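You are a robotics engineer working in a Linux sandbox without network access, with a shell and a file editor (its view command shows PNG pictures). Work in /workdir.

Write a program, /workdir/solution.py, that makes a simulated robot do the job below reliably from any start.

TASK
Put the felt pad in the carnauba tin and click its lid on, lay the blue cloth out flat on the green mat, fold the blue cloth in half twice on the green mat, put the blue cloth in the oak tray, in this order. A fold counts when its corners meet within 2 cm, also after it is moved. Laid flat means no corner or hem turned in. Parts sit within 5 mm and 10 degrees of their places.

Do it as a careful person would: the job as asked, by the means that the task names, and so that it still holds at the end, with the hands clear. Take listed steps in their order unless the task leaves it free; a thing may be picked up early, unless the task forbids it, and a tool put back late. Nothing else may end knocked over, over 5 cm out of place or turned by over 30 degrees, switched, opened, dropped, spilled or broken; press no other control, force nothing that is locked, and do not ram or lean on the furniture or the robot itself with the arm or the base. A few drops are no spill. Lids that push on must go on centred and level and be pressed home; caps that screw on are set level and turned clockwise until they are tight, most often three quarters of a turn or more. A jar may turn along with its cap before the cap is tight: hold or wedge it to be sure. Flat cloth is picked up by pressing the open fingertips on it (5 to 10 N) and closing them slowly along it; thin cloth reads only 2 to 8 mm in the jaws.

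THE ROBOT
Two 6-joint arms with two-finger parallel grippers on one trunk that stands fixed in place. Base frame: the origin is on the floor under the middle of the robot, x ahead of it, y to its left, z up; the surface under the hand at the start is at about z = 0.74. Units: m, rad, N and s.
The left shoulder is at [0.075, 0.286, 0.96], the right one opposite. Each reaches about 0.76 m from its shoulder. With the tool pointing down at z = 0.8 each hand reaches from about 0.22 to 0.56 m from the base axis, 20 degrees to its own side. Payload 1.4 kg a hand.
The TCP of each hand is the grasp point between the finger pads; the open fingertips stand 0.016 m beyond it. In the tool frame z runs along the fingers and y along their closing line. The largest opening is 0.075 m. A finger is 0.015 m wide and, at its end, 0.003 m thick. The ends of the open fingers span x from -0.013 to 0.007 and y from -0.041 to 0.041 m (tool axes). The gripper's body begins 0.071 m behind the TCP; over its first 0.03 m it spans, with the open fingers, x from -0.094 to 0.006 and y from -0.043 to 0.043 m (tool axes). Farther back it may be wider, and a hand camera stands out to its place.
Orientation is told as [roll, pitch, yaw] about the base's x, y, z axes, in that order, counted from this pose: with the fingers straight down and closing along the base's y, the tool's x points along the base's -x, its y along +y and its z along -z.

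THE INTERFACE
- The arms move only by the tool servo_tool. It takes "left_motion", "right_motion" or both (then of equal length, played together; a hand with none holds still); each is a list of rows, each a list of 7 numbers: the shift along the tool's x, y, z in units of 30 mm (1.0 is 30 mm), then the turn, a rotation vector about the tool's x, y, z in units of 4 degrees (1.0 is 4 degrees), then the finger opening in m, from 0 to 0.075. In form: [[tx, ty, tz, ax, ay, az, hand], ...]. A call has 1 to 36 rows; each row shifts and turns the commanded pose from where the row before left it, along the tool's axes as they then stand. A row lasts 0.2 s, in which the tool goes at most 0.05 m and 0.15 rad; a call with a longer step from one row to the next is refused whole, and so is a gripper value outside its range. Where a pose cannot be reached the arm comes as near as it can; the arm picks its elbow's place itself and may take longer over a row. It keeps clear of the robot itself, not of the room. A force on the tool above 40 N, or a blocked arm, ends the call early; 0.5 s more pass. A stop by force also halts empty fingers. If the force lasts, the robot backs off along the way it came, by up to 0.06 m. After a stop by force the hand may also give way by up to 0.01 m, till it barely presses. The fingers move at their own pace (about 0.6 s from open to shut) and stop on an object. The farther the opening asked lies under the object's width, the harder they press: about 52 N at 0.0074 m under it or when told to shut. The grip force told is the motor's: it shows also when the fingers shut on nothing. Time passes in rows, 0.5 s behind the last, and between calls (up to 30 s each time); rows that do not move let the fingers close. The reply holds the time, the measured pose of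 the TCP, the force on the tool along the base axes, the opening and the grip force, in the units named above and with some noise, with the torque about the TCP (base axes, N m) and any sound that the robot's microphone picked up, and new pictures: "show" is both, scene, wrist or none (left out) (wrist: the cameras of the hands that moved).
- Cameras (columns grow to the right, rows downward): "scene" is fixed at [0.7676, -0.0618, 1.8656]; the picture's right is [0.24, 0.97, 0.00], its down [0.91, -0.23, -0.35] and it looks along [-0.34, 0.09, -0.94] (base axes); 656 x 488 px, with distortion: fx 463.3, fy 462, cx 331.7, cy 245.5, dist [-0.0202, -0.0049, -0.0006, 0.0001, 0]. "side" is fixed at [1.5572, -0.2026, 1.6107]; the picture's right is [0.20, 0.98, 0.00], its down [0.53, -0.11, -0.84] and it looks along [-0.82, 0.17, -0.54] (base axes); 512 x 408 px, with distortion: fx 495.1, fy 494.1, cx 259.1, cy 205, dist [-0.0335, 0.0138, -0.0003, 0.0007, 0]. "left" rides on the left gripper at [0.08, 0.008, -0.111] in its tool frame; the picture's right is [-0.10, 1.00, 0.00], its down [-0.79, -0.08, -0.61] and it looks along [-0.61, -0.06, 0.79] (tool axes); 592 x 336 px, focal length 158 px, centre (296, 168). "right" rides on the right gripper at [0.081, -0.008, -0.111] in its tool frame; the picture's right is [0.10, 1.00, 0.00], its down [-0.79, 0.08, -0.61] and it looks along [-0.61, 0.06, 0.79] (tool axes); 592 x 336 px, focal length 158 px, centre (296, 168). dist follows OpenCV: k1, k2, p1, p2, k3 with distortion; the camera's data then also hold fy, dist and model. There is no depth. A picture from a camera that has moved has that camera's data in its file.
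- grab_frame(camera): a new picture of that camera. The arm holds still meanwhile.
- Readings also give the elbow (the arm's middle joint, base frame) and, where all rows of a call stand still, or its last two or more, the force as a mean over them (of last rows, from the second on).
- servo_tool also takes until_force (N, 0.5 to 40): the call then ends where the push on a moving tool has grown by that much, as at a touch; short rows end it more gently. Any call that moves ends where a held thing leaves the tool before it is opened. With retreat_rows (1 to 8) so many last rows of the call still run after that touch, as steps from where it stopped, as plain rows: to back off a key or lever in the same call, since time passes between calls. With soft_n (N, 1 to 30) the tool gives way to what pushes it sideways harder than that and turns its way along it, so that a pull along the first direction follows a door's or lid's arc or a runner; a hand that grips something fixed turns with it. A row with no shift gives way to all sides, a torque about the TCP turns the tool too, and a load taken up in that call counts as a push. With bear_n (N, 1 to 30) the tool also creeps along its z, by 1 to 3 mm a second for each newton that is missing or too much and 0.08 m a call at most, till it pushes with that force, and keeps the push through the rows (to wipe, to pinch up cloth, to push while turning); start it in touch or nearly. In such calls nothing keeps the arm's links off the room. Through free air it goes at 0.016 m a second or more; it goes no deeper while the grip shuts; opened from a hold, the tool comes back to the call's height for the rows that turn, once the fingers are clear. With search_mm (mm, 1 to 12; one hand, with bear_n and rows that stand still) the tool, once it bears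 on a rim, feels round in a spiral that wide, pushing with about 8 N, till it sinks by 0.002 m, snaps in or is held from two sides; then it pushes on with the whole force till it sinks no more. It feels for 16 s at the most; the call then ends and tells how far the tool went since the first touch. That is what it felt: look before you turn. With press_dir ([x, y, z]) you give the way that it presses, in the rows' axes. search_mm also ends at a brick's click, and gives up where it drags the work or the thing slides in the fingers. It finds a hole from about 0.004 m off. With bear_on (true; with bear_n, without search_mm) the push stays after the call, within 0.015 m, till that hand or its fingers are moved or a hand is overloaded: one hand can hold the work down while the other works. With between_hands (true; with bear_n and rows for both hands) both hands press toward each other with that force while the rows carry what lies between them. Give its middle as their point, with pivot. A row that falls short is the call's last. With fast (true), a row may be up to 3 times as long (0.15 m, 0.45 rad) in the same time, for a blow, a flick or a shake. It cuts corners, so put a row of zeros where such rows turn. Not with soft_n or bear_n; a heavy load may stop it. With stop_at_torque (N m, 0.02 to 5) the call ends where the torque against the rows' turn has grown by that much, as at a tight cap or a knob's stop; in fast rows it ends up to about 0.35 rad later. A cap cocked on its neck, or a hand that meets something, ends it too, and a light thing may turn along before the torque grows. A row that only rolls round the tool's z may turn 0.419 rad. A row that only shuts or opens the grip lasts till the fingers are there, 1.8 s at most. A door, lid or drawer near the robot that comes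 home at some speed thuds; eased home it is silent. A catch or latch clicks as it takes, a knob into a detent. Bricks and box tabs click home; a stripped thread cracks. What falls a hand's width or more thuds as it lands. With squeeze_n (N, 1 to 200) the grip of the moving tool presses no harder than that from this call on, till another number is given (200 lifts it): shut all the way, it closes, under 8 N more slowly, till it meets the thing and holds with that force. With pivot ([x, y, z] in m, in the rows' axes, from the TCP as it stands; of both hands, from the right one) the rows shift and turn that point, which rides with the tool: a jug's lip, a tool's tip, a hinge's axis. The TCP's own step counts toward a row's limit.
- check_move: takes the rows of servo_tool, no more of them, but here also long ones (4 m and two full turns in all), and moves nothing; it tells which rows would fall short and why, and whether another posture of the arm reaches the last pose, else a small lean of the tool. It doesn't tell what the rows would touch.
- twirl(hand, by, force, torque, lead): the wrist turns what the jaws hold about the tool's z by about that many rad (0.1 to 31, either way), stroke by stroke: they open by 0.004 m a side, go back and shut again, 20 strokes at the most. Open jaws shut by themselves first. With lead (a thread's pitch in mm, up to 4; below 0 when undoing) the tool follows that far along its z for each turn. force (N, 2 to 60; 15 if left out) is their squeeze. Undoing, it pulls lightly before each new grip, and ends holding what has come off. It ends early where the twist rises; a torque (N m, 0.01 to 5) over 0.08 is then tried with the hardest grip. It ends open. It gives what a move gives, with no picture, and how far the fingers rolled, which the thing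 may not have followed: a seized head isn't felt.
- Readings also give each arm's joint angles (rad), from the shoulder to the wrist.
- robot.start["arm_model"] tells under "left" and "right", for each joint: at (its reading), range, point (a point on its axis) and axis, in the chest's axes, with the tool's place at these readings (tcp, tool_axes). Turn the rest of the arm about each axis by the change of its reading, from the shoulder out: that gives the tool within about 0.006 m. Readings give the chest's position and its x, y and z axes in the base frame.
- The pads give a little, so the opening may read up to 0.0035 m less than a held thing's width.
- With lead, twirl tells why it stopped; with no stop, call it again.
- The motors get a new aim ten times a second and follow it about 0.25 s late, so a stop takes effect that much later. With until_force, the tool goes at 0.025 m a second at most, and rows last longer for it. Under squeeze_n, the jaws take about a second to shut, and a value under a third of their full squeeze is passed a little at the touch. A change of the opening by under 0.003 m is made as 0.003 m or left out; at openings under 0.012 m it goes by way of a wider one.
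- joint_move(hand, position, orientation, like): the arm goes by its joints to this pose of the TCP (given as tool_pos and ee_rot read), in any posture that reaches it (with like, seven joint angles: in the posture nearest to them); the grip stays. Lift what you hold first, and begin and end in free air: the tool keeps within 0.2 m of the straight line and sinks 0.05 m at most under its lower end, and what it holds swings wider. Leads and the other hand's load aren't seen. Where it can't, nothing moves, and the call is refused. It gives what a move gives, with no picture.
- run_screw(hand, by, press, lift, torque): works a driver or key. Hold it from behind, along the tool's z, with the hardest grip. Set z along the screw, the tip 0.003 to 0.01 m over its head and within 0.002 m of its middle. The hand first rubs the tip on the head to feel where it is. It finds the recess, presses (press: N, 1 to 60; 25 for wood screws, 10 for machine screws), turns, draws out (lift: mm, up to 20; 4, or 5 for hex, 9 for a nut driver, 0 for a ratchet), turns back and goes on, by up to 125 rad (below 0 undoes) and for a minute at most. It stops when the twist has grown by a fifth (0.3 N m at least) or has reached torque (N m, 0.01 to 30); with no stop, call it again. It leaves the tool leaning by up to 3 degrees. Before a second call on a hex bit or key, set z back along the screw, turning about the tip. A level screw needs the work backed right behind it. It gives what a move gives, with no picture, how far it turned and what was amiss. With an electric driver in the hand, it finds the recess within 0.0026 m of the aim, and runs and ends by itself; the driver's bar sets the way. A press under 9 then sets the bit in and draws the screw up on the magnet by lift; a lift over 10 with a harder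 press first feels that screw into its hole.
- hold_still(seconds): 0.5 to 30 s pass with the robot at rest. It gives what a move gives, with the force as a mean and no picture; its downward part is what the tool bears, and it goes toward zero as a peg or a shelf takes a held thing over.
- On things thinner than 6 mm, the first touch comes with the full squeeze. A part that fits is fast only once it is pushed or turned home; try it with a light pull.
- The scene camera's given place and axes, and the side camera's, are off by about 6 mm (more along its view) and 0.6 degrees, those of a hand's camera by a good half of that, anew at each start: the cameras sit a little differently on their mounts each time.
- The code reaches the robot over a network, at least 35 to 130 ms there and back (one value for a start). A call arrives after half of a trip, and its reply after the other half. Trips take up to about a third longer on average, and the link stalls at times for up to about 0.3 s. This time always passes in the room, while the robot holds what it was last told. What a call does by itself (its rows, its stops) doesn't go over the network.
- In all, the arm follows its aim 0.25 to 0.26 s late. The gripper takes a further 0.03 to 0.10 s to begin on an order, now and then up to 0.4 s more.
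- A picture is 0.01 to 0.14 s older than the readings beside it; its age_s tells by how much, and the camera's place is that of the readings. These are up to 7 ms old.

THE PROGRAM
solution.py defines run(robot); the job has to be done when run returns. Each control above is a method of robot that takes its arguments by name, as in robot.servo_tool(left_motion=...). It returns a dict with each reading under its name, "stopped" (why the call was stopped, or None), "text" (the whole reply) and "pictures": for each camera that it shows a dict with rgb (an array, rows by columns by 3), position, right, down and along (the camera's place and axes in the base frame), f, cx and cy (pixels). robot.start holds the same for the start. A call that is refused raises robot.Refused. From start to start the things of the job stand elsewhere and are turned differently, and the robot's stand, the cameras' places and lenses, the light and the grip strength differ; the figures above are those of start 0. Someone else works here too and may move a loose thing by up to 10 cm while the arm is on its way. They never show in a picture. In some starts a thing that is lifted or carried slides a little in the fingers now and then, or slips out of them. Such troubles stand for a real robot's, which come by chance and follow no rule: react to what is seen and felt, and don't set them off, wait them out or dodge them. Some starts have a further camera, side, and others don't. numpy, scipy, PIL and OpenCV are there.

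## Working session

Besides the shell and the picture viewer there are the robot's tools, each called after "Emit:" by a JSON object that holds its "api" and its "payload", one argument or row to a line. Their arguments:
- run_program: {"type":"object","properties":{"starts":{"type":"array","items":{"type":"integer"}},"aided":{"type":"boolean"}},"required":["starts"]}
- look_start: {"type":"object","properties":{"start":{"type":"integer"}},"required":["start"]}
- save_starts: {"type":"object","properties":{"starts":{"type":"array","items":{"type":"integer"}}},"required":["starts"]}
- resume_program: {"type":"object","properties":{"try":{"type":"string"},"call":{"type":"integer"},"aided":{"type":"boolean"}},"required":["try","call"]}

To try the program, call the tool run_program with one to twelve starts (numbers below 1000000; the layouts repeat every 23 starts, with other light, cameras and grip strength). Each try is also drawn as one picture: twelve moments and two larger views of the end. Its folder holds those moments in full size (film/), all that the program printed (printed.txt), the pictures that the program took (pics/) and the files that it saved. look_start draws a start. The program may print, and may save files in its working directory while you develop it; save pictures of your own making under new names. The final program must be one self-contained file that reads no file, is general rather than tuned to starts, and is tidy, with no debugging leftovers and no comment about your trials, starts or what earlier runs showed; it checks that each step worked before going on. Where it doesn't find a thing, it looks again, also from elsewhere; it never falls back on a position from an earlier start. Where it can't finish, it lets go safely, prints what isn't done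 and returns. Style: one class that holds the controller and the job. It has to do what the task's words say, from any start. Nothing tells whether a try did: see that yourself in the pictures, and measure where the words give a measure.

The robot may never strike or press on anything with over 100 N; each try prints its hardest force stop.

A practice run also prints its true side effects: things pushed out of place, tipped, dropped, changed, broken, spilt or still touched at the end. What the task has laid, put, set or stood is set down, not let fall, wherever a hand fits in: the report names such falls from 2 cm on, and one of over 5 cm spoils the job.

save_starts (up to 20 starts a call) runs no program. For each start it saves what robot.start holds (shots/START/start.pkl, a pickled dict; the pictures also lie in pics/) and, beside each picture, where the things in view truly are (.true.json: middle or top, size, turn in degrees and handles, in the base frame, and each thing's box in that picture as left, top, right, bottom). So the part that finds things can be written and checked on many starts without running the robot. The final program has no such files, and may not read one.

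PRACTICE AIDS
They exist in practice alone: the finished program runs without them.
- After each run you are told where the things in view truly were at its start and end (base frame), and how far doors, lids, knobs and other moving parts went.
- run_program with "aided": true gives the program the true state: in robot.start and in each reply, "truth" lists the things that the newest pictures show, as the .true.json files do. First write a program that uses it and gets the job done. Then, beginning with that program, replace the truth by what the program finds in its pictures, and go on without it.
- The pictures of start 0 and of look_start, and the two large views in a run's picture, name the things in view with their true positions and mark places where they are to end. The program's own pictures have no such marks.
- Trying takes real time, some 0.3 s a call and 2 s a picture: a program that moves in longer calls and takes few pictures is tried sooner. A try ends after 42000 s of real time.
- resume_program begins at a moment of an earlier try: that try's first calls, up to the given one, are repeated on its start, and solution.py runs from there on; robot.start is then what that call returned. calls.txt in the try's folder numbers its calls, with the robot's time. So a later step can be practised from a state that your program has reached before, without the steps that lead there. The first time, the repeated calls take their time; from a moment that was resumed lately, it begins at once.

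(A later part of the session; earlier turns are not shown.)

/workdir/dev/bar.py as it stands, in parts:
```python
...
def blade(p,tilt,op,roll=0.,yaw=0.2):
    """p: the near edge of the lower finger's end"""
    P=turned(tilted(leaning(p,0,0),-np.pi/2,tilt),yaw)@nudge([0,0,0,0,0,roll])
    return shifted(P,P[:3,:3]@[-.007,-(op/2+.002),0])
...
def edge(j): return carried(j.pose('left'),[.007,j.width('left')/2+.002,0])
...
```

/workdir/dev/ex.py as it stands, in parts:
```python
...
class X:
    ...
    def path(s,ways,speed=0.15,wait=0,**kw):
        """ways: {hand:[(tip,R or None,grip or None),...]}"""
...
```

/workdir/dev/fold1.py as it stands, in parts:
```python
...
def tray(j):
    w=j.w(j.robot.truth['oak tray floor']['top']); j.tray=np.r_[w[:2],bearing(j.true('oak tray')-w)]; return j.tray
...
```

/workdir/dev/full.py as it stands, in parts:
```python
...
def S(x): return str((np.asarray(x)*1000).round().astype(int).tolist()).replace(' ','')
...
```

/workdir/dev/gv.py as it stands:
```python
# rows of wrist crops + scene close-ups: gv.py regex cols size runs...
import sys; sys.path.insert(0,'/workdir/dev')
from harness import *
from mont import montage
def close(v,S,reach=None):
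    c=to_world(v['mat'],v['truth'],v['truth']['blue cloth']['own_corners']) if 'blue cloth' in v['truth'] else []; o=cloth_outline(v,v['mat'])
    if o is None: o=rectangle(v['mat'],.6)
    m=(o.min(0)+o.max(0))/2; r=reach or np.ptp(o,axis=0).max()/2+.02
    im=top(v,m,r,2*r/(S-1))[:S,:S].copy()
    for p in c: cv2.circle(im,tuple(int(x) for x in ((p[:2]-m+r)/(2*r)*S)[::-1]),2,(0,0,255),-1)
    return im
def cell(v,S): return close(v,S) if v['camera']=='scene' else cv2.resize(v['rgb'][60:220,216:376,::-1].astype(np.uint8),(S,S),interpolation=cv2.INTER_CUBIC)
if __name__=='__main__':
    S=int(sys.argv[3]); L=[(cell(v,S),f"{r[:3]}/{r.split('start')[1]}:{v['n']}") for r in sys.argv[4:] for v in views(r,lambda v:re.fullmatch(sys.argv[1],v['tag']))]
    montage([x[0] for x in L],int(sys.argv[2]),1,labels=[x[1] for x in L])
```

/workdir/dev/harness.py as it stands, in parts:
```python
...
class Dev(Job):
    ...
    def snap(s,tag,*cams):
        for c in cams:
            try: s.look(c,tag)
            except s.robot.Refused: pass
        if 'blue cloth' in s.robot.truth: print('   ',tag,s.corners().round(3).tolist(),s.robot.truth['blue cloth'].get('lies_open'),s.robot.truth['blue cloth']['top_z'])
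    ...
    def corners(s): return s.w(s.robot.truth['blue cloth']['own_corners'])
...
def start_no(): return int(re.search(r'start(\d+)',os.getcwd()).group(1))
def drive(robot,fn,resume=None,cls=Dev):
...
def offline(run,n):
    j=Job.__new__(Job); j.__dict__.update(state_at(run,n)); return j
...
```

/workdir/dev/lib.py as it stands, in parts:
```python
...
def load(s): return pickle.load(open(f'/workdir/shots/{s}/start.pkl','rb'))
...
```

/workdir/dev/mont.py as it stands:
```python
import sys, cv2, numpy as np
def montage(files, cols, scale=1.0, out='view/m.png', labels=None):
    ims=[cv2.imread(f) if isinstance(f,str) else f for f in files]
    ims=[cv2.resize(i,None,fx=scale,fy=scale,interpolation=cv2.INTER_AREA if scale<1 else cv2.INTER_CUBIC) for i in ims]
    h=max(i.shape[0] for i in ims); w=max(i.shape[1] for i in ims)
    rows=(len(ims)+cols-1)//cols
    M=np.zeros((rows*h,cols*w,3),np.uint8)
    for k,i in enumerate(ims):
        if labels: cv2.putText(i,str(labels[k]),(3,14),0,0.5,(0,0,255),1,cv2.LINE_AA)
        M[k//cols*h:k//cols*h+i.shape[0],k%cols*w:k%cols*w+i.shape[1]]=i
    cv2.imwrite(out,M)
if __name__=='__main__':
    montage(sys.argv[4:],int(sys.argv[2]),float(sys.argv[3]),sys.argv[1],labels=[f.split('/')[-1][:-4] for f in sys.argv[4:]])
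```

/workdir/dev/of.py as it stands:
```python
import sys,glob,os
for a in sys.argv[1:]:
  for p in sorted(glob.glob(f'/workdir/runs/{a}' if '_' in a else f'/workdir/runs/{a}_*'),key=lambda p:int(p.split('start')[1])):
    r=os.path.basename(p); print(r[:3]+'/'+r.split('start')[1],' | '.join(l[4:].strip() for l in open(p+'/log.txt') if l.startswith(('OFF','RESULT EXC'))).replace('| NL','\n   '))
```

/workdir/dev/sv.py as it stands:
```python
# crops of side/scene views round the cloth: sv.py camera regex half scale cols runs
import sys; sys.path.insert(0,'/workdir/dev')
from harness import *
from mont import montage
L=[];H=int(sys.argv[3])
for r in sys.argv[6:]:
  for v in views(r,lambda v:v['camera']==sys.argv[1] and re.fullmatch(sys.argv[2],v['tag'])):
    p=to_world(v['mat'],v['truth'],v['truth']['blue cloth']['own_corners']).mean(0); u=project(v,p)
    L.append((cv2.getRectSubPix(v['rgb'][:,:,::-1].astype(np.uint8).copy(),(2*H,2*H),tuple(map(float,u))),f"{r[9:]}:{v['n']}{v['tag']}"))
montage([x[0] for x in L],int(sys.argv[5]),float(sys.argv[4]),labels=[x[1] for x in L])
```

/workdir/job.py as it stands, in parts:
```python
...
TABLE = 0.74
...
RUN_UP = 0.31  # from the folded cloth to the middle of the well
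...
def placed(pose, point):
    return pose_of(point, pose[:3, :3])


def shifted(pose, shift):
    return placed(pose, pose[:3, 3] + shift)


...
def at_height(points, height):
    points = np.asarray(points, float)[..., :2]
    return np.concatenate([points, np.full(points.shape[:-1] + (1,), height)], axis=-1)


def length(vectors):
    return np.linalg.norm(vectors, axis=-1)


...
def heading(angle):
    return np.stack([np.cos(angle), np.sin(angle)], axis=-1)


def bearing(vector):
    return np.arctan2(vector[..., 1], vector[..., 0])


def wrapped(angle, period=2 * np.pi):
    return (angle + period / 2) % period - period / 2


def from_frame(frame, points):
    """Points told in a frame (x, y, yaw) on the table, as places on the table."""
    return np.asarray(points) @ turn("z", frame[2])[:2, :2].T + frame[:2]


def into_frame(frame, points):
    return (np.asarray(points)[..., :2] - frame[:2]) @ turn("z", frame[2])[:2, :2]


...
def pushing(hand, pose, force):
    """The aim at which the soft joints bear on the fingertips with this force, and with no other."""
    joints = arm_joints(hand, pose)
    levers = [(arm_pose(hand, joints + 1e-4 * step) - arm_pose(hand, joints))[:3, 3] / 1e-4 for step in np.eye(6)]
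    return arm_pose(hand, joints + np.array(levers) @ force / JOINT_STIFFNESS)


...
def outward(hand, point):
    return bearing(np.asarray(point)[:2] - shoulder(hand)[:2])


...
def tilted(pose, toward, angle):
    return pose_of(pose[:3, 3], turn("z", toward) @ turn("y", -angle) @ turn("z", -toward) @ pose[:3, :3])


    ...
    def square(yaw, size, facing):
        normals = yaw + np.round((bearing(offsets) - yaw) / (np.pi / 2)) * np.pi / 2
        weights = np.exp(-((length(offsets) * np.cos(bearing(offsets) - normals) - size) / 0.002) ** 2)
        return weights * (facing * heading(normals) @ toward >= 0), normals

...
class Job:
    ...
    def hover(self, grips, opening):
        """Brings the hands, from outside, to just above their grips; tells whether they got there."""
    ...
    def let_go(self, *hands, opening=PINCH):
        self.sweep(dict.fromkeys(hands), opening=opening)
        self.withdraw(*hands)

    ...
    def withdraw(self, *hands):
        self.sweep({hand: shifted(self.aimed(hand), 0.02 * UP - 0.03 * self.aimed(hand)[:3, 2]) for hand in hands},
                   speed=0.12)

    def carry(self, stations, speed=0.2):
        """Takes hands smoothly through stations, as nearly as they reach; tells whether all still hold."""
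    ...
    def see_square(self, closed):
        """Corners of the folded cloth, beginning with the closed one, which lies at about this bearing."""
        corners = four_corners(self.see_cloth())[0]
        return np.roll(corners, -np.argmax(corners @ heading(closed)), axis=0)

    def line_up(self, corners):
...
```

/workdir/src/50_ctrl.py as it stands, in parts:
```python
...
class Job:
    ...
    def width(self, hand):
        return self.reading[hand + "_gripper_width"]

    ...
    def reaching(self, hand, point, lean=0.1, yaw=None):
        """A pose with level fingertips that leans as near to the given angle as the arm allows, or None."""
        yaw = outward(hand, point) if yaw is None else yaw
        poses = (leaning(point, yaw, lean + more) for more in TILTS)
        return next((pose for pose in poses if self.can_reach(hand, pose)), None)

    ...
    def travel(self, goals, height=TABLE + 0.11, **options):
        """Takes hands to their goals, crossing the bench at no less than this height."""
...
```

Emit:
{"api": "resume_program", "payload": {
  "try": "083_start1",
  "call": 246,
  "aided": true
}}

```text
start 1: the program ran to its end; ended at 540 s after 17 calls; force stops 0; side effects: none; picture: runs/085_start1/film.png
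truly, at the start (base frame, m): felt pad middle [0.47, -0.484, 0.757], turned -41.0 degrees; carnauba tin lid middle [0.431, -0.628, 0.765], turned -131.0 degrees; blue cloth middle [0.507, 0.168, 0.761], its own corners [[0.46, 0.208, 0.741], [0.419, 0.128, 0.759], [0.609, 0.141, 0.741], [0.541, 0.289, 0.741]], 24% lying open; green mat top [0.52, -0.13, 0.74], turned -90.0 degrees; oak tray top [0.499, -0.48, 0.748], turned -41.0 degrees; carnauba wax tin middle [0.359, -0.566, 0.769], turned -41.0 degrees; oak tray middle [0.472, -0.512, 0.756], turned -41.0 degrees
truly, at the end (base frame, m): carnauba tin lid middle [0.361, -0.566, 0.787], turned -74.0 degrees; blue cloth middle [0.394, -0.045, 0.744], its own corners [[0.507, -0.025, 0.741], [0.491, -0.002, 0.756], [0.486, 0.008, 0.741], [0.494, 0.004, 0.741]], 27% lying open; green mat top [0.52, -0.13, 0.74], turned -90.0 degrees; oak tray top [0.499, -0.48, 0.748], turned -41.0 degrees; carnauba wax tin middle [0.361, -0.566, 0.769], turned -43.0 degrees; oak tray middle [0.472, -0.512, 0.756], turned -41.0 degrees
 real 63 cpu 1
```

```bash
cd /workdir; python3 dev/of.py 084 085; python3 dev/gv.py 'slid|held|moved|out|f2' 5 260 084_start5 085_start1
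```

```text
084/5 f0 [[8,-8],[-8,8],[-16,31],[-13,25]] | slid [[7,-9],[-7,9],[-5,19],[-8,15]] | held [[7,-9],[-7,9],[-5,19],[-8,17]] | w3.1 g2 | moved [[7,-9],[-7,9],[1,6],[-1,1]] | out [[7,-8],[-7,8],[1,11],[-1,7]] | f2 #260 [[-8,1,0],[11,-10,4],[-1,7,7],[-2,2,12]] =22
085/1 f0 [[5,-2],[-5,2],[13,-15],[7,-14]] | slid [[4,-2],[-4,2],[16,-30],[11,-37]] | held [[4,-2],[-4,2],[17,-30],[12,-35]] | w2.9 g0 | moved [[4,-2],[-4,2],[17,-30],[1,-7]] | out [[4,-2],[-4,2],[17,-31],[1,-9]] | f2 #263 [[20,-14,0],[-13,7,0],[-4,7,0],[-4,0,15]] =39
```

View /workdir/view/m.png

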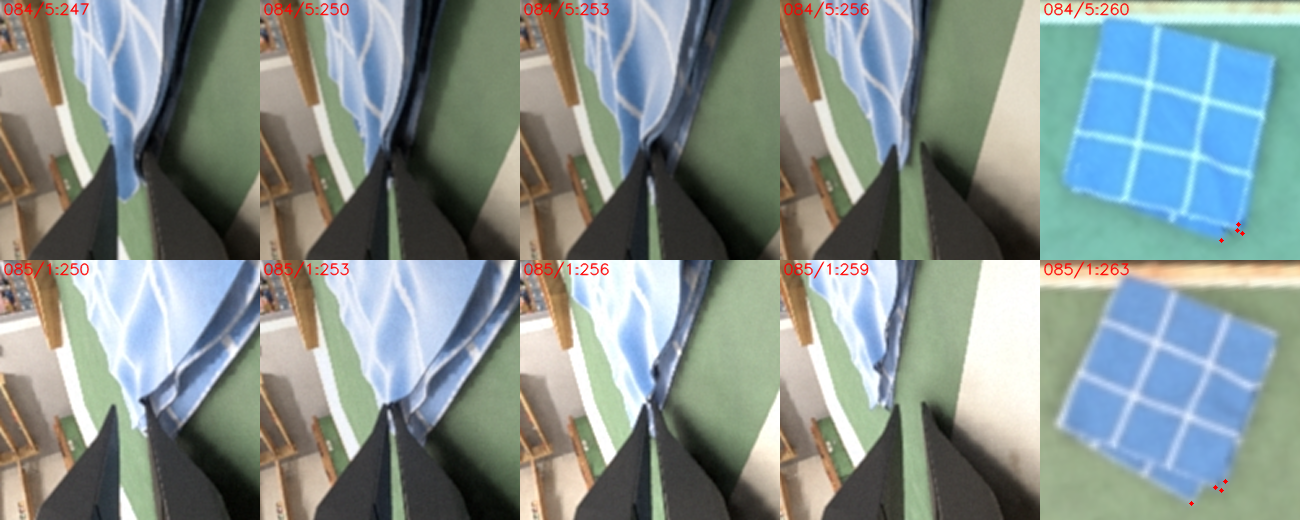

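```bash
cd /workdir; cat >> dev/bar.py <<'E'
def spread(j,tag,a):
    j.snap(tag,'right'); t=j.corners(); f=np.r_[t.mean(0)[:2],a]; print('OFF',tag,S(into_frame(f,t)[:,1]),'=%.0f'%(length(t[:,None]-t).max()*1000)); return t
def jog(j,d=.02,overs=(0,.008,.016),lean=.25):
    c=j.see_square(-2.36); j.square('f2',c); t=j.corners(); a=bearing(t.mean(0)[:2]-c[0]); q=into_frame(np.r_[c[0],a],t)
    p=from_frame(np.r_[c[0],a],[q[:,0].mean()-d+.007,(q[:,1].min()+q[:,1].max())/2])
    g=j.reaching('right',at_height(p,TABLE),lean,a); j.hover({'right':g},OPEN); spread(j,'over',a)
    j.go('right',g,pushing('right',g,-2*UP),rows=2)
    for o in overs:
        j.go('right',None,opening=2*d-o,rows=4); spread(j,'shut',a)
        j.go('right',None,opening=.07,rows=1); spread(j,'open',a)
    j.withdraw('right'); j.square('f2',j.see_square(-2.36))
E
cat > solution.py <<'E'
import sys; sys.path.insert(0,'/workdir/dev')
from bar import *
AT={5:('082_start5',248),1:('083_start1',251),11:('078_start11',226),0:('081_start0',195)}
def run(robot): drive(robot,jog,resume=AT[start_no()],cls=Lab)
E
```

```text
(no output)
```

Emit:
{"api": "resume_program", "payload": {
  "try": "082_start5",
  "call": 248,
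  "aided": true
}}

```text
start 5: the program ran to its end; ended at 520 s after 22 calls; force stops 0; side effects: none; picture: runs/086_start5/film.png
truly, at the start (base frame, m): felt pad middle [0.456, -0.479, 0.757], turned -21.0 degrees; carnauba tin lid middle [0.469, -0.628, 0.765], turned -111.0 degrees; blue cloth middle [0.556, 0.204, 0.76], its own corners [[0.527, 0.264, 0.741], [0.475, 0.183, 0.753], [0.625, 0.195, 0.741], [0.6, 0.32, 0.741]], 22% lying open; green mat top [0.52, -0.13, 0.74], turned -90.0 degrees; oak tray top [0.483, -0.466, 0.748], turned -21.0 degrees; carnauba wax tin middle [0.38, -0.594, 0.769], turned -21.0 degrees; oak tray middle [0.468, -0.505, 0.756], turned -21.0 degrees
truly, at the end (base frame, m): carnauba tin lid middle [0.422, -0.594, 0.787], turned -72.0 degrees; blue cloth middle [0.395, -0.027, 0.745], its own corners [[0.477, 0.045, 0.75], [0.476, 0.049, 0.744], [0.492, 0.021, 0.747], [0.481, 0.03, 0.741]], 27% lying open; green mat top [0.52, -0.13, 0.74], turned -90.0 degrees; oak tray top [0.523, -0.465, 0.748], turned -21.0 degrees; carnauba wax tin middle [0.422, -0.594, 0.769], turned -12.0 degrees; oak tray middle [0.508, -0.505, 0.756], turned -21.0 degrees
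 real 75 cpu 1
```

Emit:
{"api": "resume_program", "payload": {
  "try": "083_start1",
  "call": 251,
  "aided": true
}}

```text
start 1: the program ran to its end; ended at 559 s after 21 calls; force stops 0; side effects: none; picture: runs/087_start1/film.png
truly, at the start (base frame, m): felt pad middle [0.47, -0.484, 0.757], turned -41.0 degrees; carnauba tin lid middle [0.431, -0.628, 0.765], turned -131.0 degrees; blue cloth middle [0.507, 0.168, 0.761], its own corners [[0.46, 0.208, 0.741], [0.419, 0.128, 0.759], [0.609, 0.141, 0.741], [0.541, 0.289, 0.741]], 24% lying open; green mat top [0.52, -0.13, 0.74], turned -90.0 degrees; oak tray top [0.499, -0.48, 0.748], turned -41.0 degrees; carnauba wax tin middle [0.359, -0.566, 0.769], turned -41.0 degrees; oak tray middle [0.472, -0.512, 0.756], turned -41.0 degrees
truly, at the end (base frame, m): carnauba tin lid middle [0.361, -0.566, 0.787], turned -74.0 degrees; blue cloth middle [0.387, -0.033, 0.745], its own corners [[0.485, 0.016, 0.746], [0.478, 0.021, 0.76], [0.473, 0.029, 0.741], [0.479, 0.028, 0.744]], 26% lying open; green mat top [0.52, -0.13, 0.74], turned -90.0 degrees; oak tray top [0.499, -0.48, 0.748], turned -41.0 degrees; carnauba wax tin middle [0.361, -0.566, 0.769], turned -43.0 degrees; oak tray middle [0.472, -0.512, 0.756], turned -41.0 degrees
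 real 74 cpu 1
```

```bash
cd /workdir; python3 dev/of.py 086 087; python3 dev/gv.py 'over|shut|f2' 6 220 086_start5 087_start1
```

```text
086/5 f2 #249 [[0,-6,0],[-11,16,3],[18,-20,4],[-7,10,8]] =47 | over [12,19,-27,-5] =47 | shut [7,12,-15,-4] =29 | open [11,17,-24,-5] =42 | shut [7,7,-10,-4] =23 | open [12,19,-24,-7] =43 | shut [9,4,-7,-6] =25 | open [8,14,-18,-5] =33 | f2 #270 [[0,-6,0],[-7,12,3],[13,-13,6],[-6,8,9]] =32
087/1 f2 #252 [[-2,4,0],[-12,6,0],[10,-5,3],[4,-6,12]] =24 | over [-11,-6,13,4] =24 | shut [-9,3,2,5] =19 | open [-10,-3,9,4] =20 | shut [-3,-3,-1,7] =29 | open [-9,-2,7,4] =18 | shut [0,-4,-3,7] =33 | open [-8,-1,6,3] =20 | f2 #272 [[-7,4,0],[-1,4,3],[8,-6,5],[0,-3,19]] =21
```

View /workdir/view/m.png

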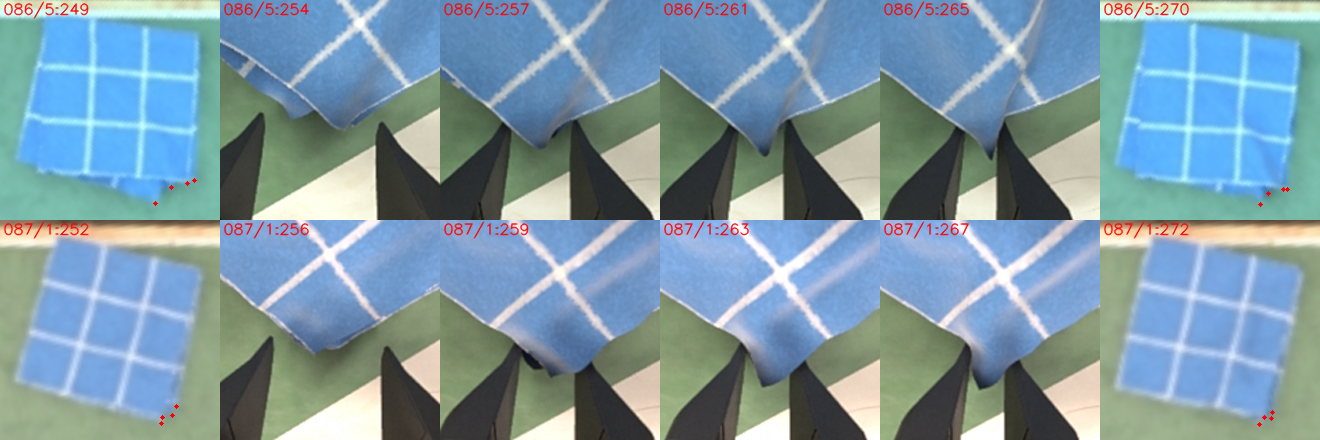

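```bash
cd /workdir; cat >> dev/bar.py <<'E'
def push(j,ids):
    def pairs(tag):
        j.snap(tag,'scene'); t=j.corners(); print('OFF',tag,S(edge(j)-e),S((t[ids]-t[ids[:2]].mean(0))[:,:2]))
    e=edge(j); pairs('p'); j.let_go('right',opening=.024); pairs('p')
    for k in (0,1,2,3,4,3):
        j.go('left',blade(at_height(e+[.008*k,0,0],TABLE+.01),1.17,.003,0),rows=2); pairs('p')
    q=edge(j); j.go('left',blade(q,1.1,.012),opening=.012,rows=2); j.go('left',blade(q+[0,.04,0],1.1,.012),speed=.06); pairs('p')
E
cat > solution.py <<'E'
import sys; sys.path.insert(0,'/workdir/dev')
from bar import *
AT={5:('082_start5',243,[2,3,1,0]),1:('083_start1',246,[3,2,0,1]),11:('077_start11',221,[3,2,0,1])}
def run(robot): a=AT[start_no()]; drive(robot,lambda j:push(j,a[2]),resume=a[:2],cls=Lab)
E
```

```text
(no output)
```

Emit:
{"api": "resume_program", "payload": {
  "try": "082_start5",
  "call": 243,
  "aided": true
}}

```text
start 5: the program ran to its end; ended at 491 s after 19 calls; force stops 0; side effects: none; picture: runs/088_start5/film.png
truly, at the start (base frame, m): felt pad middle [0.456, -0.479, 0.757], turned -21.0 degrees; carnauba tin lid middle [0.469, -0.628, 0.765], turned -111.0 degrees; blue cloth middle [0.556, 0.204, 0.76], its own corners [[0.527, 0.264, 0.741], [0.475, 0.183, 0.753], [0.625, 0.195, 0.741], [0.6, 0.32, 0.741]], 22% lying open; green mat top [0.52, -0.13, 0.74], turned -90.0 degrees; oak tray top [0.483, -0.466, 0.748], turned -21.0 degrees; carnauba wax tin middle [0.38, -0.594, 0.769], turned -21.0 degrees; oak tray middle [0.468, -0.505, 0.756], turned -21.0 degrees
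truly, at the end (base frame, m): carnauba tin lid middle [0.422, -0.594, 0.787], turned -72.0 degrees; blue cloth middle [0.405, -0.03, 0.745], its own corners [[0.499, 0.031, 0.75], [0.497, 0.037, 0.744], [0.512, -0.003, 0.746], [0.499, 0.015, 0.741]], 28% lying open; green mat top [0.52, -0.13, 0.74], turned -90.0 degrees; oak tray top [0.523, -0.465, 0.748], turned -21.0 degrees
 real 51 cpu 1
```

Emit:
{"api": "resume_program", "payload": {
  "try": "077_start11",
  "call": 221,
  "aided": true
}}

```text
start 11: the program ran to its end; ended at 436 s after 19 calls; force stops 0; side effects: polishing cloth is still touched; picture: runs/089_start11/film.png
truly, at the start (base frame, m): felt pad middle [0.442, -0.253, 0.757], turned 67.0 degrees; carnauba tin lid middle [0.59, -0.246, 0.765], turned -23.0 degrees; blue cloth middle [0.518, 0.39, 0.757], its own corners [[0.458, 0.41, 0.741], [0.441, 0.318, 0.75], [0.608, 0.396, 0.741], [0.552, 0.52, 0.745]], 24% lying open; green mat top [0.47, 0.02, 0.74], turned -90.0 degrees; oak tray top [0.429, -0.226, 0.748], turned 67.0 degrees; oak tray middle [0.468, -0.242, 0.756], turned 67.0 degrees; carnauba wax tin middle [0.553, -0.333, 0.769], turned 67.0 degrees
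truly, at the end (base frame, m): felt pad middle [0.589, -0.456, 0.777], turned 63.0 degrees; carnauba tin lid middle [0.59, -0.457, 0.787], turned -32.0 degrees; blue cloth middle [0.414, 0.013, 0.746], its own corners [[0.478, 0.1, 0.747], [0.472, 0.098, 0.749], [0.492, 0.088, 0.741], [0.497, 0.081, 0.751]], 26% lying open; green mat top [0.47, 0.02, 0.74], turned -90.0 degrees; oak tray top [0.463, -0.351, 0.748], turned 68.0 degrees; oak tray middle [0.502, -0.367, 0.756], turned 68.0 degrees
 real 64 cpu 1
```

```bash
cd /workdir; python3 dev/of.py 088 089; python3 dev/sv.py scene p 55 1.8 6 088_start5 089_start11
```

```text
088/5 p [0,0,0] [[8,-8],[-8,8],[-16,31],[-13,25]] | p [0,0,0] [[8,-8],[-8,8],[-16,32],[-12,25]] | p [1,0,-6] [[8,-8],[-8,8],[-17,32],[-14,26]] | p [8,0,-5] [[7,-8],[-7,8],[-15,32],[-12,26]] | p [16,0,-5] [[7,-9],[-7,9],[-14,33],[-10,27]] | p [25,-1,-4] [[6,-9],[-6,9],[-11,32],[-8,26]] | p [32,-1,-5] [[6,-10],[-6,10],[-9,31],[-6,25]] | p [24,0,-7] [[6,-9],[-6,9],[-9,31],[-6,25]] | p [25,40,-6] [[6,-9],[-6,9],[-8,31],[-6,25]]
089/11 p [0,0,0] [[2,-4],[-2,4],[-18,16],[-26,16]] | p [-1,0,-1] [[2,-4],[-2,4],[-18,16],[-26,16]] | p [0,-2,-7] [[2,-3],[-2,3],[-19,14],[-26,14]] | p [8,-2,-6] [[2,-4],[-2,4],[-18,15],[-25,16]] | p [16,-2,-5] [[2,-3],[-2,3],[-17,15],[-25,15]] | p [25,-2,-5] [[2,-4],[-2,4],[-17,16],[-23,13]] | p [32,-2,-5] [[2,-4],[-2,4],[-17,17],[-23,14]] | p [26,-2,-6] [[2,-3],[-2,3],[-17,16],[-23,13]] | p [23,37,-8] [[2,-4],[-2,4],[-16,16],[-22,14]]
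```

View /workdir/view/m.png

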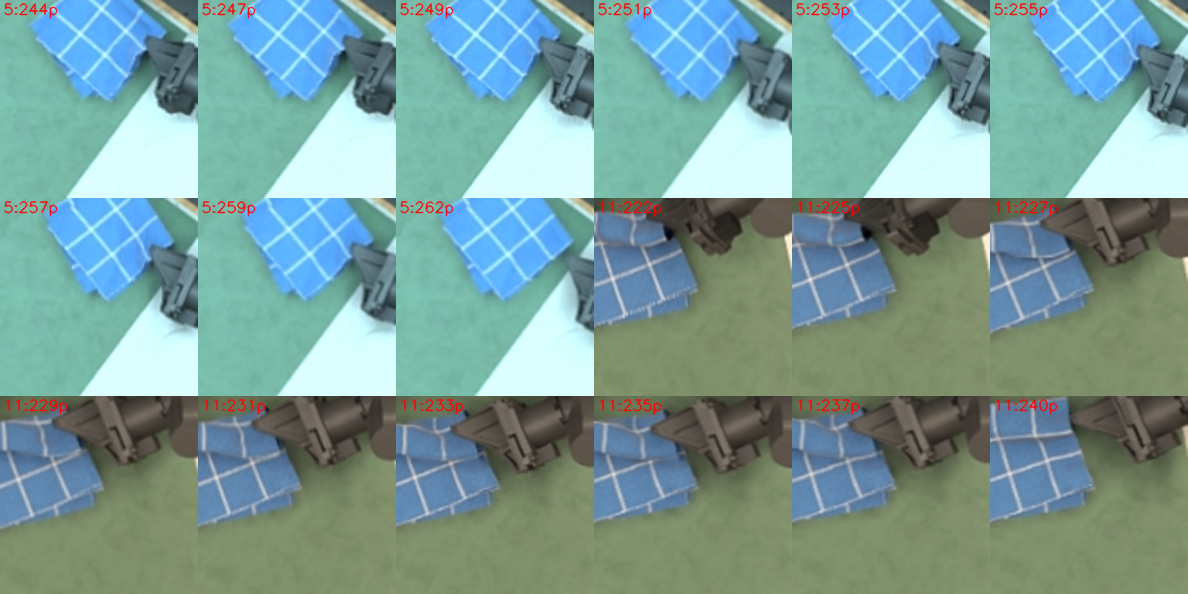

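```bash
cd /workdir; cat >> dev/bar.py <<'E'
def jog2(j,d=.018,lean=.1,hs=(.07,.12)):
  for h in hs:
    c=j.see_square(-2.36); j.square('f2',c); t=j.corners(); a=bearing(t.mean(0)[:2]-c[0]); q=into_frame(np.r_[c[0],a],t)
    p=from_frame(np.r_[c[0],a],[q[:,0].mean()-d+.007,(q[:,1].min()+q[:,1].max())/2]); u=at_height(heading(a),0); v=at_height(heading(a+np.pi/2),0)
    g=j.reaching('right',at_height(p,TABLE),lean,a); j.hover({'right':g},OPEN)
    j.go('right',g,pushing('right',g,-3*UP),rows=2)
    j.go('right',None,opening=.014,rows=8); j.go('right',shifted(g,.002*UP))
    for o in (.009,.007,.005,.0035):
        if j.reading['right_grasp_force']<3: j.go('right',None,opening=o)
    print('OFF w%.1f g%.0f'%(j.width('right')*1000,j.reading['right_grasp_force'])); spread(j,'shut',a)
    up=tilted(shifted(g,h*UP-.3*h*u),a,.3)
    j.go('right',up,shifted(up,.02*v),shifted(up,-.02*v),up,shifted(up,-.02*UP),up); spread(j,'up',a)
    j.go('right',shifted(g,.01*u+.006*UP),speed=.1); j.go('right',None,opening=.05); spread(j,'open',a)
    j.withdraw('right')
  j.square('f2',j.see_square(-2.36))
E
cat > solution.py <<'E'
import sys; sys.path.insert(0,'/workdir/dev')
from bar import *
AT={5:('082_start5',248),1:('083_start1',251),11:('078_start11',226),0:('081_start0',195)}
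def run(robot): drive(robot,jog2,resume=AT[start_no()],cls=Lab)
E
```

```text
(no output)
```

Emit:
{"api": "resume_program", "payload": {
  "try": "082_start5",
  "call": 248,
  "aided": true
}}

```text
start 5: the program ran to its end; ended at 559 s after 40 calls; force stops 0; side effects: none; picture: runs/090_start5/film.png
truly, at the start (base frame, m): felt pad middle [0.456, -0.479, 0.757], turned -21.0 degrees; carnauba tin lid middle [0.469, -0.628, 0.765], turned -111.0 degrees; blue cloth middle [0.556, 0.204, 0.76], its own corners [[0.527, 0.264, 0.741], [0.475, 0.183, 0.753], [0.625, 0.195, 0.741], [0.6, 0.32, 0.741]], 22% lying open; green mat top [0.52, -0.13, 0.74], turned -90.0 degrees; oak tray top [0.483, -0.466, 0.748], turned -21.0 degrees; carnauba wax tin middle [0.38, -0.594, 0.769], turned -21.0 degrees; oak tray middle [0.468, -0.505, 0.756], turned -21.0 degrees
truly, at the end (base frame, m): carnauba tin lid middle [0.422, -0.594, 0.787], turned -72.0 degrees; blue cloth middle [0.426, -0.015, 0.748], its own corners [[0.512, 0.044, 0.76], [0.514, 0.044, 0.744], [0.505, 0.026, 0.741], [0.499, 0.046, 0.741]], 25% lying open; green mat top [0.52, -0.13, 0.74], turned -90.0 degrees; oak tray top [0.523, -0.465, 0.748], turned -21.0 degrees; carnauba wax tin middle [0.422, -0.594, 0.769], turned -12.0 degrees; oak tray middle [0.508, -0.505, 0.756], turned -21.0 degrees
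 real 196 cpu 1
```

Emit:
{"api": "resume_program", "payload": {
  "try": "083_start1",
  "call": 251,
  "aided": true
}}

```text
start 1: the program ran to its end; ended at 602 s after 41 calls; force stops 0; side effects: none; picture: runs/091_start1/film.png
truly, at the start (base frame, m): felt pad middle [0.47, -0.484, 0.757], turned -41.0 degrees; carnauba tin lid middle [0.431, -0.628, 0.765], turned -131.0 degrees; blue cloth middle [0.507, 0.168, 0.761], its own corners [[0.46, 0.208, 0.741], [0.419, 0.128, 0.759], [0.609, 0.141, 0.741], [0.541, 0.289, 0.741]], 24% lying open; green mat top [0.52, -0.13, 0.74], turned -90.0 degrees; oak tray top [0.499, -0.48, 0.748], turned -41.0 degrees; carnauba wax tin middle [0.359, -0.566, 0.769], turned -41.0 degrees; oak tray middle [0.472, -0.512, 0.756], turned -41.0 degrees
truly, at the end (base frame, m): carnauba tin lid middle [0.361, -0.566, 0.787], turned -74.0 degrees; blue cloth middle [0.418, -0.014, 0.754], its own corners [[0.507, 0.025, 0.751], [0.499, 0.03, 0.758], [0.493, 0.031, 0.741], [0.498, 0.027, 0.741]], 18% lying open; green mat top [0.52, -0.13, 0.74], turned -90.0 degrees; oak tray top [0.499, -0.48, 0.748], turned -41.0 degrees; carnauba wax tin middle [0.361, -0.566, 0.769], turned -43.0 degrees; oak tray middle [0.472, -0.512, 0.756], turned -41.0 degrees
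 real 194 cpu 1
```

```bash
cd /workdir; python3 dev/of.py 090 091; python3 dev/gv.py 'up|open|f2' 7 190 090_start5 091_start1
```

```text
090/5 f2 #249 [[0,-6,0],[-11,16,3],[18,-20,4],[-7,10,8]] =47 | w3.9 g8 | shut [1,0,-1,0] =16 | up [1,0,-1,0] =17 | open [8,14,-21,-1] =37 | f2 #270 [[-2,-2,0],[5,-16,0],[-2,11,3],[-1,7,13]] =27 | w3.6 g47 | shut [1,0,-1,0] =20 | up [1,1,-1,-1] =20 | open [1,0,-11,10] =28 | f2 #288 [[-10,4,0],[0,-14,0],[6,5,3],[4,5,19]] =27
091/1 f2 #252 [[-2,4,0],[-12,6,0],[10,-5,3],[4,-6,12]] =24 | w4.8 g2 | shut [0,-1,-1,1] =35 | up [0,-1,0,2] =36 | open [-3,4,1,-2] =24 | f2 #273 [[0,-1,0],[-3,0,0],[6,-3,9],[-2,4,21]] =22 | w5.1 g6 | shut [0,2,1,-2] =30 | up [0,1,1,-3] =32 | open [-7,2,4,1] =21 | f2 #292 [[-1,-2,0],[-7,0,0],[8,0,10],[-1,1,17]] =18
```

View /workdir/view/m.png

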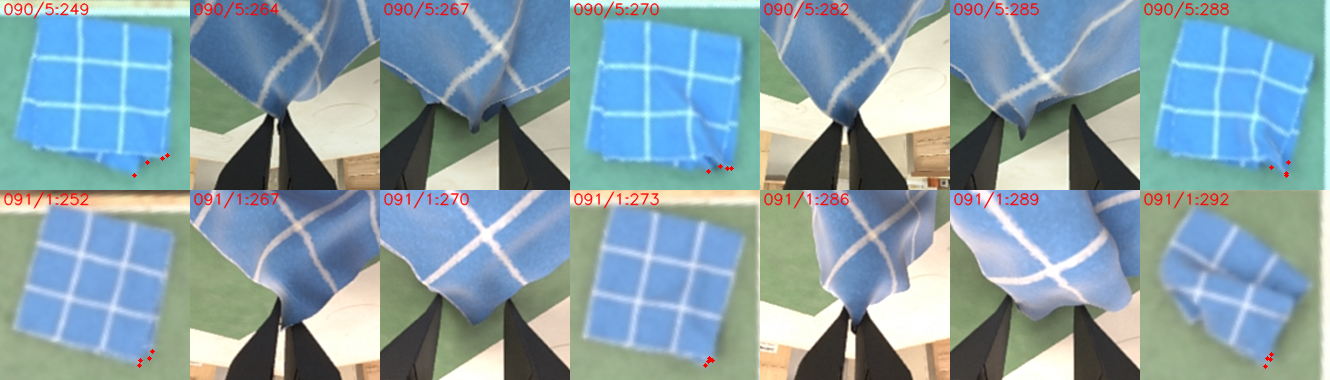

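```bash
cd /workdir; cat >> dev/bar.py <<'E'
def tow2(j,d=.022,lean=.1,h=.06):
    c=j.line_up(j.see_square(.785)); c=np.roll(c,2,axis=0); j.square('f2',c); t=j.corners(); a=bearing(t.mean(0)[:2]-c[0]); q=into_frame(np.r_[c[0],a],t)
    p=from_frame(np.r_[c[0],a],[q[:,0].mean()-d+.007,(q[:,1].min()+q[:,1].max())/2]); u=at_height(heading(a),0)
    f=outward('right',(p+j.tray[:2])/2); yaw=f+wrapped(a-f,np.pi); flip=abs(wrapped(yaw-a))>1; print('OFF yaw',round(yaw,2),round(a,2))
    if flip: p=p+.002*heading(a)
    g=j.reaching('right',at_height(p,TABLE),0.,yaw); j.hover({'right':g},OPEN)
    j.go('right',g,pushing('right',g,-3*UP),rows=2)
    j.go('right',None,opening=.014,rows=8); j.go('right',shifted(g,.002*UP))
    for o in (.009,.007,.0055,.0045,.0035):
        if j.reading['right_grasp_force']<1.5: j.go('right',None,opening=o)
    print('OFF w%.1f g%.0f'%(j.width('right')*1000,j.reading['right_grasp_force'])); spread(j,'shut',a)
    back=heading(j.tray[2]+j.entry); T=j.tray[:2]
    j.carry([{'right':placed(g,at_height(p,TABLE+z))} for p,z in ((p,h),(T+.05*back,h))],.08); j.snap('up','scene')
    j.carry([{'right':placed(g,at_height(p,TABLE+z))} for p,z in ((T-.03*back,.04),(T-.088*back,.014))],.08); spread(j,'up',a)
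    j.go('right',None,opening=.04); spread(j,'open',a); j.withdraw('right')
    c=j.see_square(a+np.pi); j.square('f2',c)
    P=placed(g,at_height(j.corners().mean(0)[:2]+.008*back,TRAY_FLOOR+.008)); j.travel({'right':shifted(P,.03*UP-.04*u)},opening=.008)
    j.go('right',shifted(P,.003*UP-.04*u),P,pushing('right',P,-3*UP),speed=.05,rows=2); j.go('right',shifted(P,.04*UP)); spread(j,'open',a)
    j.square('f2',j.see_square(a+np.pi))
E
sed -i 's/jog2/tow2/' solution.py
```

```text
(no output)
```

Emit:
{"api": "resume_program", "payload": {
  "try": "083_start1",
  "call": 251,
  "aided": true
}}

```text
start 1: the program ran to its end; ended at 618 s after 38 calls; force stops 0; side effects: none; picture: runs/092_start1/film.png
truly, at the start (base frame, m): felt pad middle [0.47, -0.484, 0.757], turned -41.0 degrees; carnauba tin lid middle [0.431, -0.628, 0.765], turned -131.0 degrees; blue cloth middle [0.507, 0.168, 0.761], its own corners [[0.46, 0.208, 0.741], [0.419, 0.128, 0.759], [0.609, 0.141, 0.741], [0.541, 0.289, 0.741]], 24% lying open; green mat top [0.52, -0.13, 0.74], turned -90.0 degrees; oak tray top [0.499, -0.48, 0.748], turned -41.0 degrees; carnauba wax tin middle [0.359, -0.566, 0.769], turned -41.0 degrees; oak tray middle [0.472, -0.512, 0.756], turned -41.0 degrees
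truly, at the end (base frame, m): carnauba tin lid middle [0.361, -0.566, 0.787], turned -74.0 degrees; blue cloth middle [0.496, -0.151, 0.744], its own corners [[0.608, -0.132, 0.75], [0.602, -0.132, 0.753], [0.594, -0.118, 0.741], [0.601, -0.126, 0.741]], 27% lying open; green mat top [0.52, -0.13, 0.74], turned -90.0 degrees; oak tray top [0.499, -0.48, 0.748], turned -41.0 degrees; carnauba wax tin middle [0.361, -0.566, 0.769], turned -43.0 degrees; oak tray middle [0.472, -0.512, 0.756], turned -41.0 degrees
 real 228 cpu 1
```

Emit:
{"api": "resume_program", "payload": {
  "try": "078_start11",
  "call": 226,
  "aided": true
}}

```text
start 11: the program ran to its end; ended at 500 s after 32 calls; force stops 0; side effects: none; picture: runs/093_start11/film.png
truly, at the start (base frame, m): felt pad middle [0.442, -0.253, 0.757], turned 67.0 degrees; carnauba tin lid middle [0.59, -0.246, 0.765], turned -23.0 degrees; blue cloth middle [0.518, 0.39, 0.757], its own corners [[0.458, 0.41, 0.741], [0.441, 0.318, 0.75], [0.608, 0.396, 0.741], [0.552, 0.52, 0.745]], 24% lying open; green mat top [0.47, 0.02, 0.74], turned -90.0 degrees; oak tray top [0.429, -0.226, 0.748], turned 67.0 degrees; oak tray middle [0.468, -0.242, 0.756], turned 67.0 degrees; carnauba wax tin middle [0.553, -0.333, 0.769], turned 67.0 degrees
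truly, at the end (base frame, m): felt pad middle [0.589, -0.456, 0.777], turned 63.0 degrees; carnauba tin lid middle [0.59, -0.457, 0.787], turned -32.0 degrees; blue cloth middle [0.463, -0.341, 0.752], its own corners [[0.5, -0.449, 0.751], [0.509, -0.443, 0.757], [0.504, -0.439, 0.749], [0.506, -0.441, 0.754]], 26% lying open; green mat top [0.47, 0.02, 0.74], turned -90.0 degrees; oak tray top [0.463, -0.351, 0.748], turned 68.0 degrees
 real 174 cpu 2
```

```bash
cd /workdir; python3 dev/of.py 092 093; python3 dev/gv.py 'up|open|f2' 7 190 092_start1 093_start11
```

```text
092/1 f2 #264 [[-5,-3,0],[-6,-12,0],[5,10,2],[6,4,12]] =25 | yaw -0.7 -0.7 | w3.8 g23 | shut [-7,-9,23,-7] =50 | up [1,-2,2,-1] =23 | open [1,-2,2,-1] =23 | f2 #283 [[1,-1,0],[-4,-11,0],[1,9,12],[2,3,18]] =23 | open [1,-3,2,1] =22 | f2 #289 [[-1,-1,0],[-4,-11,0],[1,8,9],[4,3,12]] =22
093/11 f2 #233 [[-10,10,0],[12,-7,1],[2,-4,7],[-4,1,11]] =27 | yaw -1.13 -1.13 | w4.9 g2 | shut [-1,-1,1,1] =28 | up [-1,0,1,0] =28 | open [-6,6,0,0] =21 | f2 #252 [[-2,-1,0],[7,-2,5],[-1,-2,14],[-5,4,18]] =19 | open [-7,4,1,2] =12 | f2 #258 [[-3,-2,0],[7,-2,2],[-2,0,5],[-2,4,8]] =12
```

View /workdir/view/m.png

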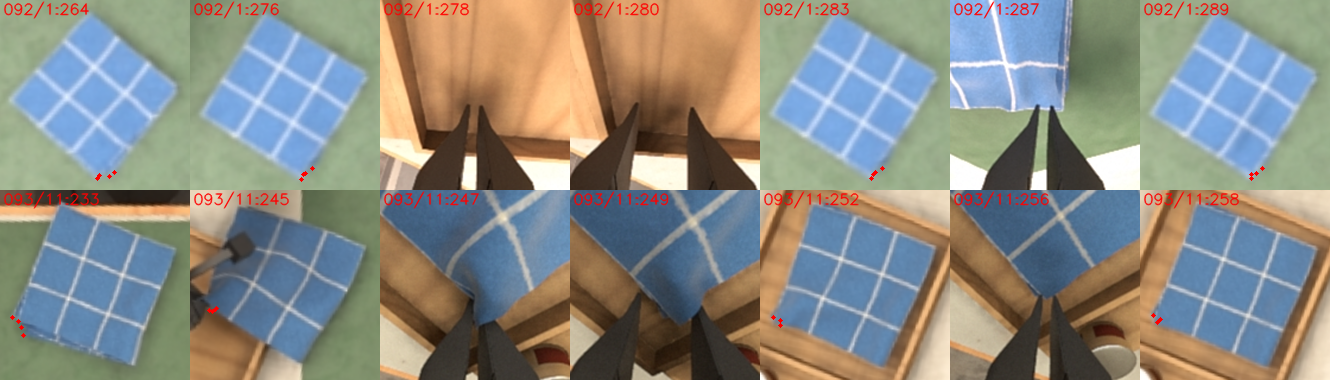

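```bash
cd /workdir; cut -c1-150 runs/092_start1/log.txt | head -16; python3 - <<'E'
import sys; sys.path.insert(0,'/workdir/dev')
from harness import *
j=offline('083_start1',251); print(j.tray,j.entry,j.mat)
way=j.tray[2]+j.entry; start=j.tray[:2]+RUN_UP*heading(way); m=np.array([.388,-.034]); angle=wrapped(way+np.pi-.56); print(start,angle)
places=[m,[start[0],max(m[1],start[1])],start]
places = np.concatenate([np.linspace(a,b,16) for a,b in zip(places,places[1:])])
yaw=(outward("right", places[0]) + outward("right", places[-1]) - angle) / 2
print([j.reaching("right", at_height(p,TABLE+.006),yaw=yaw+angle*min(s/15,1)) is not None for s,p in enumerate(places)])
for n in (0,1,2,3,4,5,6,7,11,12,16,21):
    S=pickle.load(open(f'runs/069_start{n}/states.pkl','rb')); s=S[max(S)]; w=s['tray'][2]+s['entry']; print(n,s['mat'],s['home'],s['tray'],round(wrapped(w),2),s['tray'][:2]+RUN_UP*heading(w))
E
grep -v '^ ' runs/069_start4/log.txt | tail -32 | cut -c1-130
```

```text
#253 t536+5.6 steer r[ 0.392 -0.043  0.775] F[0 0 1] w74.9 g0 
#254 t537+1.4 steer r[ 0.39  -0.044  0.745] F[0 0 3] w74.9 g0 
#255 t544+7.2 steer r[ 0.48  -0.172  0.744] F[0 2 5] w74.9 g0 
#256 t545+1.0 steer r[ 0.476 -0.171  0.779] F[0 0 0] w74.9 g0 
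#257 t549+4.0 park r[ 0.179 -0.548  0.978] F[-1  0 -1] w74.9 g0 
#259 t554+4.2 steer r[ 0.448 -0.159  0.775] F[1 0 1] w74.9 g0 
#260 t555+1.4 steer r[ 0.446 -0.161  0.744] F[-1  1  4] w74.9 g0 
#261 t562+7.2 steer r[ 0.477 -0.175  0.744] F[0 3 6] w74.9 g0 
#262 t563+1.0 steer r[ 0.473 -0.174  0.779] F[-1  0 -1] w74.9 g0 
#263 t567+4.2 park r[ 0.179 -0.548  0.977] F[ 0 -1  0] w74.9 g0 
OFF f2 #264 [[-5,-3,0],[-6,-12,0],[5,10,2],[6,4,12]] =25
OFF yaw -0.7 -0.7
#265 t572+4.6 hover r[ 0.576 -0.148  0.794] F[ 1 -1  1] w74.9 g0 
#266 t573+0.8 sweep r[ 0.576 -0.149  0.764] F[4 1 0] w74.9 g0 
#267 t574+0.9 settle r[ 0.576 -0.148  0.758] F[-1  1  1] w74.9 g0 
#268 t575+1.0 settle r[ 0.575 -0.15   0.754] F[1 0 1] w74.9 g0 
[ 0.505 -0.49  -2.286] 3.9269908169872414 [ 0.525 -0.138  0.005]
[ 0.483 -0.18 ] -2.060983156715123
[True, True, True, True, True, True, True, True, True, True, True, True, True, True, True, True, True, True, True, True, True, True, True, True, True, True, True, True, True, True, True, True]
0 [ 0.459  0.004 -0.007] [ 0.339 -0.412  0.087] [ 0.339 -0.412  0.087] 0.87 [ 0.539 -0.174]
1 [ 0.525 -0.138  0.005] [ 0.505 -0.49  -2.286] [ 0.505 -0.49  -2.286] 1.64 [ 0.483 -0.18 ]
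2 [ 0.413 -0.183 -0.001] [ 0.385 -0.519  2.059] [ 0.383 -0.579  2.077] 1.29 [ 0.469 -0.281]
3 [ 0.416 -0.174 -0.004] [ 0.42  -0.5   -1.815] [ 0.506 -0.502 -1.833] 2.09 [ 0.351 -0.233]
4 [ 0.501 -0.021 -0.007] [ 0.463 -0.297  0.977] [ 0.461 -0.397  0.995] 1.78 [ 0.397 -0.094]
5 [ 0.514 -0.14  -0.003] [ 0.474 -0.478 -1.937] [ 0.516 -0.478 -1.937] 1.99 [ 0.39  -0.195]
6 [ 0.46   0.027 -0.009] [ 0.408 -0.285 -0.07 ] [ 0.37  -0.325 -0.052] 0.73 [ 0.601 -0.117]
7 [ 0.468 -0.072  0.008] [ 0.422 -0.446  0.017] [ 0.392 -0.45   0.017] 0.8 [ 0.607 -0.227]
11 [ 0.472  0.02  -0.   ] [ 0.434 -0.228 -0.401] [ 0.464 -0.35  -0.384] 1.97 [ 0.343 -0.064]
12 [ 0.41  -0.1   -0.004] [ 0.34  -0.372  0.995] [ 0.418 -0.5    1.047] 1.83 [ 0.338 -0.2  ]
16 [ 0.576 -0.14   0.003] [ 0.598 -0.352 -2.67 ] [ 0.576 -0.466 -2.653] 1.27 [ 0.667 -0.169]
21 [ 0.508 -0.065 -0.007] [ 0.518 -0.307 -1.937] [ 0.516 -0.381 -1.937] 1.99 [ 0.39  -0.098]
#165 t229+4.6 slide_tray r[ 0.46  -0.529  0.796] F[-3  1  0] w27.5 g0 
#166 t230+1.0 settle r[ 0.456 -0.527  0.786] F[ 1 -1  0] w27.5 g0 
#167 t231+1.0 settle r[ 0.46  -0.529  0.787] F[-3  2  0] w27.5 g0 
#168 t232+1.1 slide_tray r[ 0.459 -0.528  0.769] F[-2  1  1] w27.5 g0 
#169 t233+1.0 slide_tray r[ 0.458 -0.529  0.768] F[2 0 1] w7.6 g55 
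#170 t235+1.8 slide_tray r[ 0.457 -0.533  0.768] F[0 5 2] w7.8 g55 
#171 t236+0.8 slide_tray r[ 0.458 -0.53   0.769] F[ 2 -1 -1] w7.8 g55 
#172 t237+1.0 sweep r[ 0.458 -0.529  0.768] F[ 0  0 -1] w23.7 g0 
#173 t238+1.2 sweep r[ 0.454 -0.528  0.815] F[-2  1 -1] w23.7 g0 
#174 t241+2.9 park r[ 0.185 -0.552  0.98 ] F[ 0 -1  0] w75.0 g0 
#176 t246+4.4 slide_tray r[ 0.459 -0.528  0.792] F[-3  1  0] w28.1 g0 
#177 t246+1.0 settle r[ 0.457 -0.528  0.787] F[-1  0  0] w28.1 g0 
#178 t248+1.0 slide_tray r[ 0.459 -0.528  0.769] F[0 0 1] w28.1 g0 
#179 t248+1.0 slide_tray r[ 0.459 -0.529  0.769] F[1 1 0] w7.6 g55 
#180 t250+1.8 slide_tray r[ 0.457 -0.533  0.769] F[0 5 1] w7.6 g55 
#181 t251+0.9 slide_tray r[ 0.458 -0.53   0.769] F[-3  2 -2] w7.6 g55 
#182 t252+1.0 sweep r[ 0.458 -0.531  0.769] F[ 0  0 -1] w23.5 g0 
#183 t253+1.2 sweep r[ 0.453 -0.528  0.816] F[ 0  0 -1] w23.5 g0 
#184 t256+2.8 park r[ 0.182 -0.55   0.979] F[1 0 0] w75.0 g0 
#186 t261+4.7 slide_tray r[ 0.461 -0.527  0.795] F[1 0 0] w28.3 g0 
#187 t262+1.0 settle r[ 0.458 -0.526  0.784] F[ 2 -1  0] w28.3 g0 
#188 t263+1.0 settle r[ 0.459 -0.528  0.787] F[-1  1 -1] w28.3 g0 
#189 t264+1.0 slide_tray r[ 0.462 -0.527  0.77 ] F[ 2 -1  0] w28.3 g0 
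#190 t265+1.0 slide_tray r[ 0.461 -0.529  0.769] F[1 0 0] w7.6 g55 
#191 t267+1.8 slide_tray r[ 0.459 -0.534  0.769] F[0 4 2] w7.6 g55 
#192 t268+0.8 slide_tray r[ 0.461 -0.53   0.769] F[-2  1 -1] w7.6 g55 
#193 t269+1.1 sweep r[ 0.461 -0.53   0.77 ] F[-2  0  0] w23.5 g0 
#194 t270+1.2 sweep r[ 0.456 -0.528  0.817] F[ 1  0 -1] w23.5 g0 
#195 t273+2.8 park r[ 0.186 -0.549  0.981] F[ 1 -1  1] w75.0 g0 
Traceback (most recent call last):
RuntimeError: the tray would not slide
RESULT EXC RuntimeError('the tray would not slide')
```

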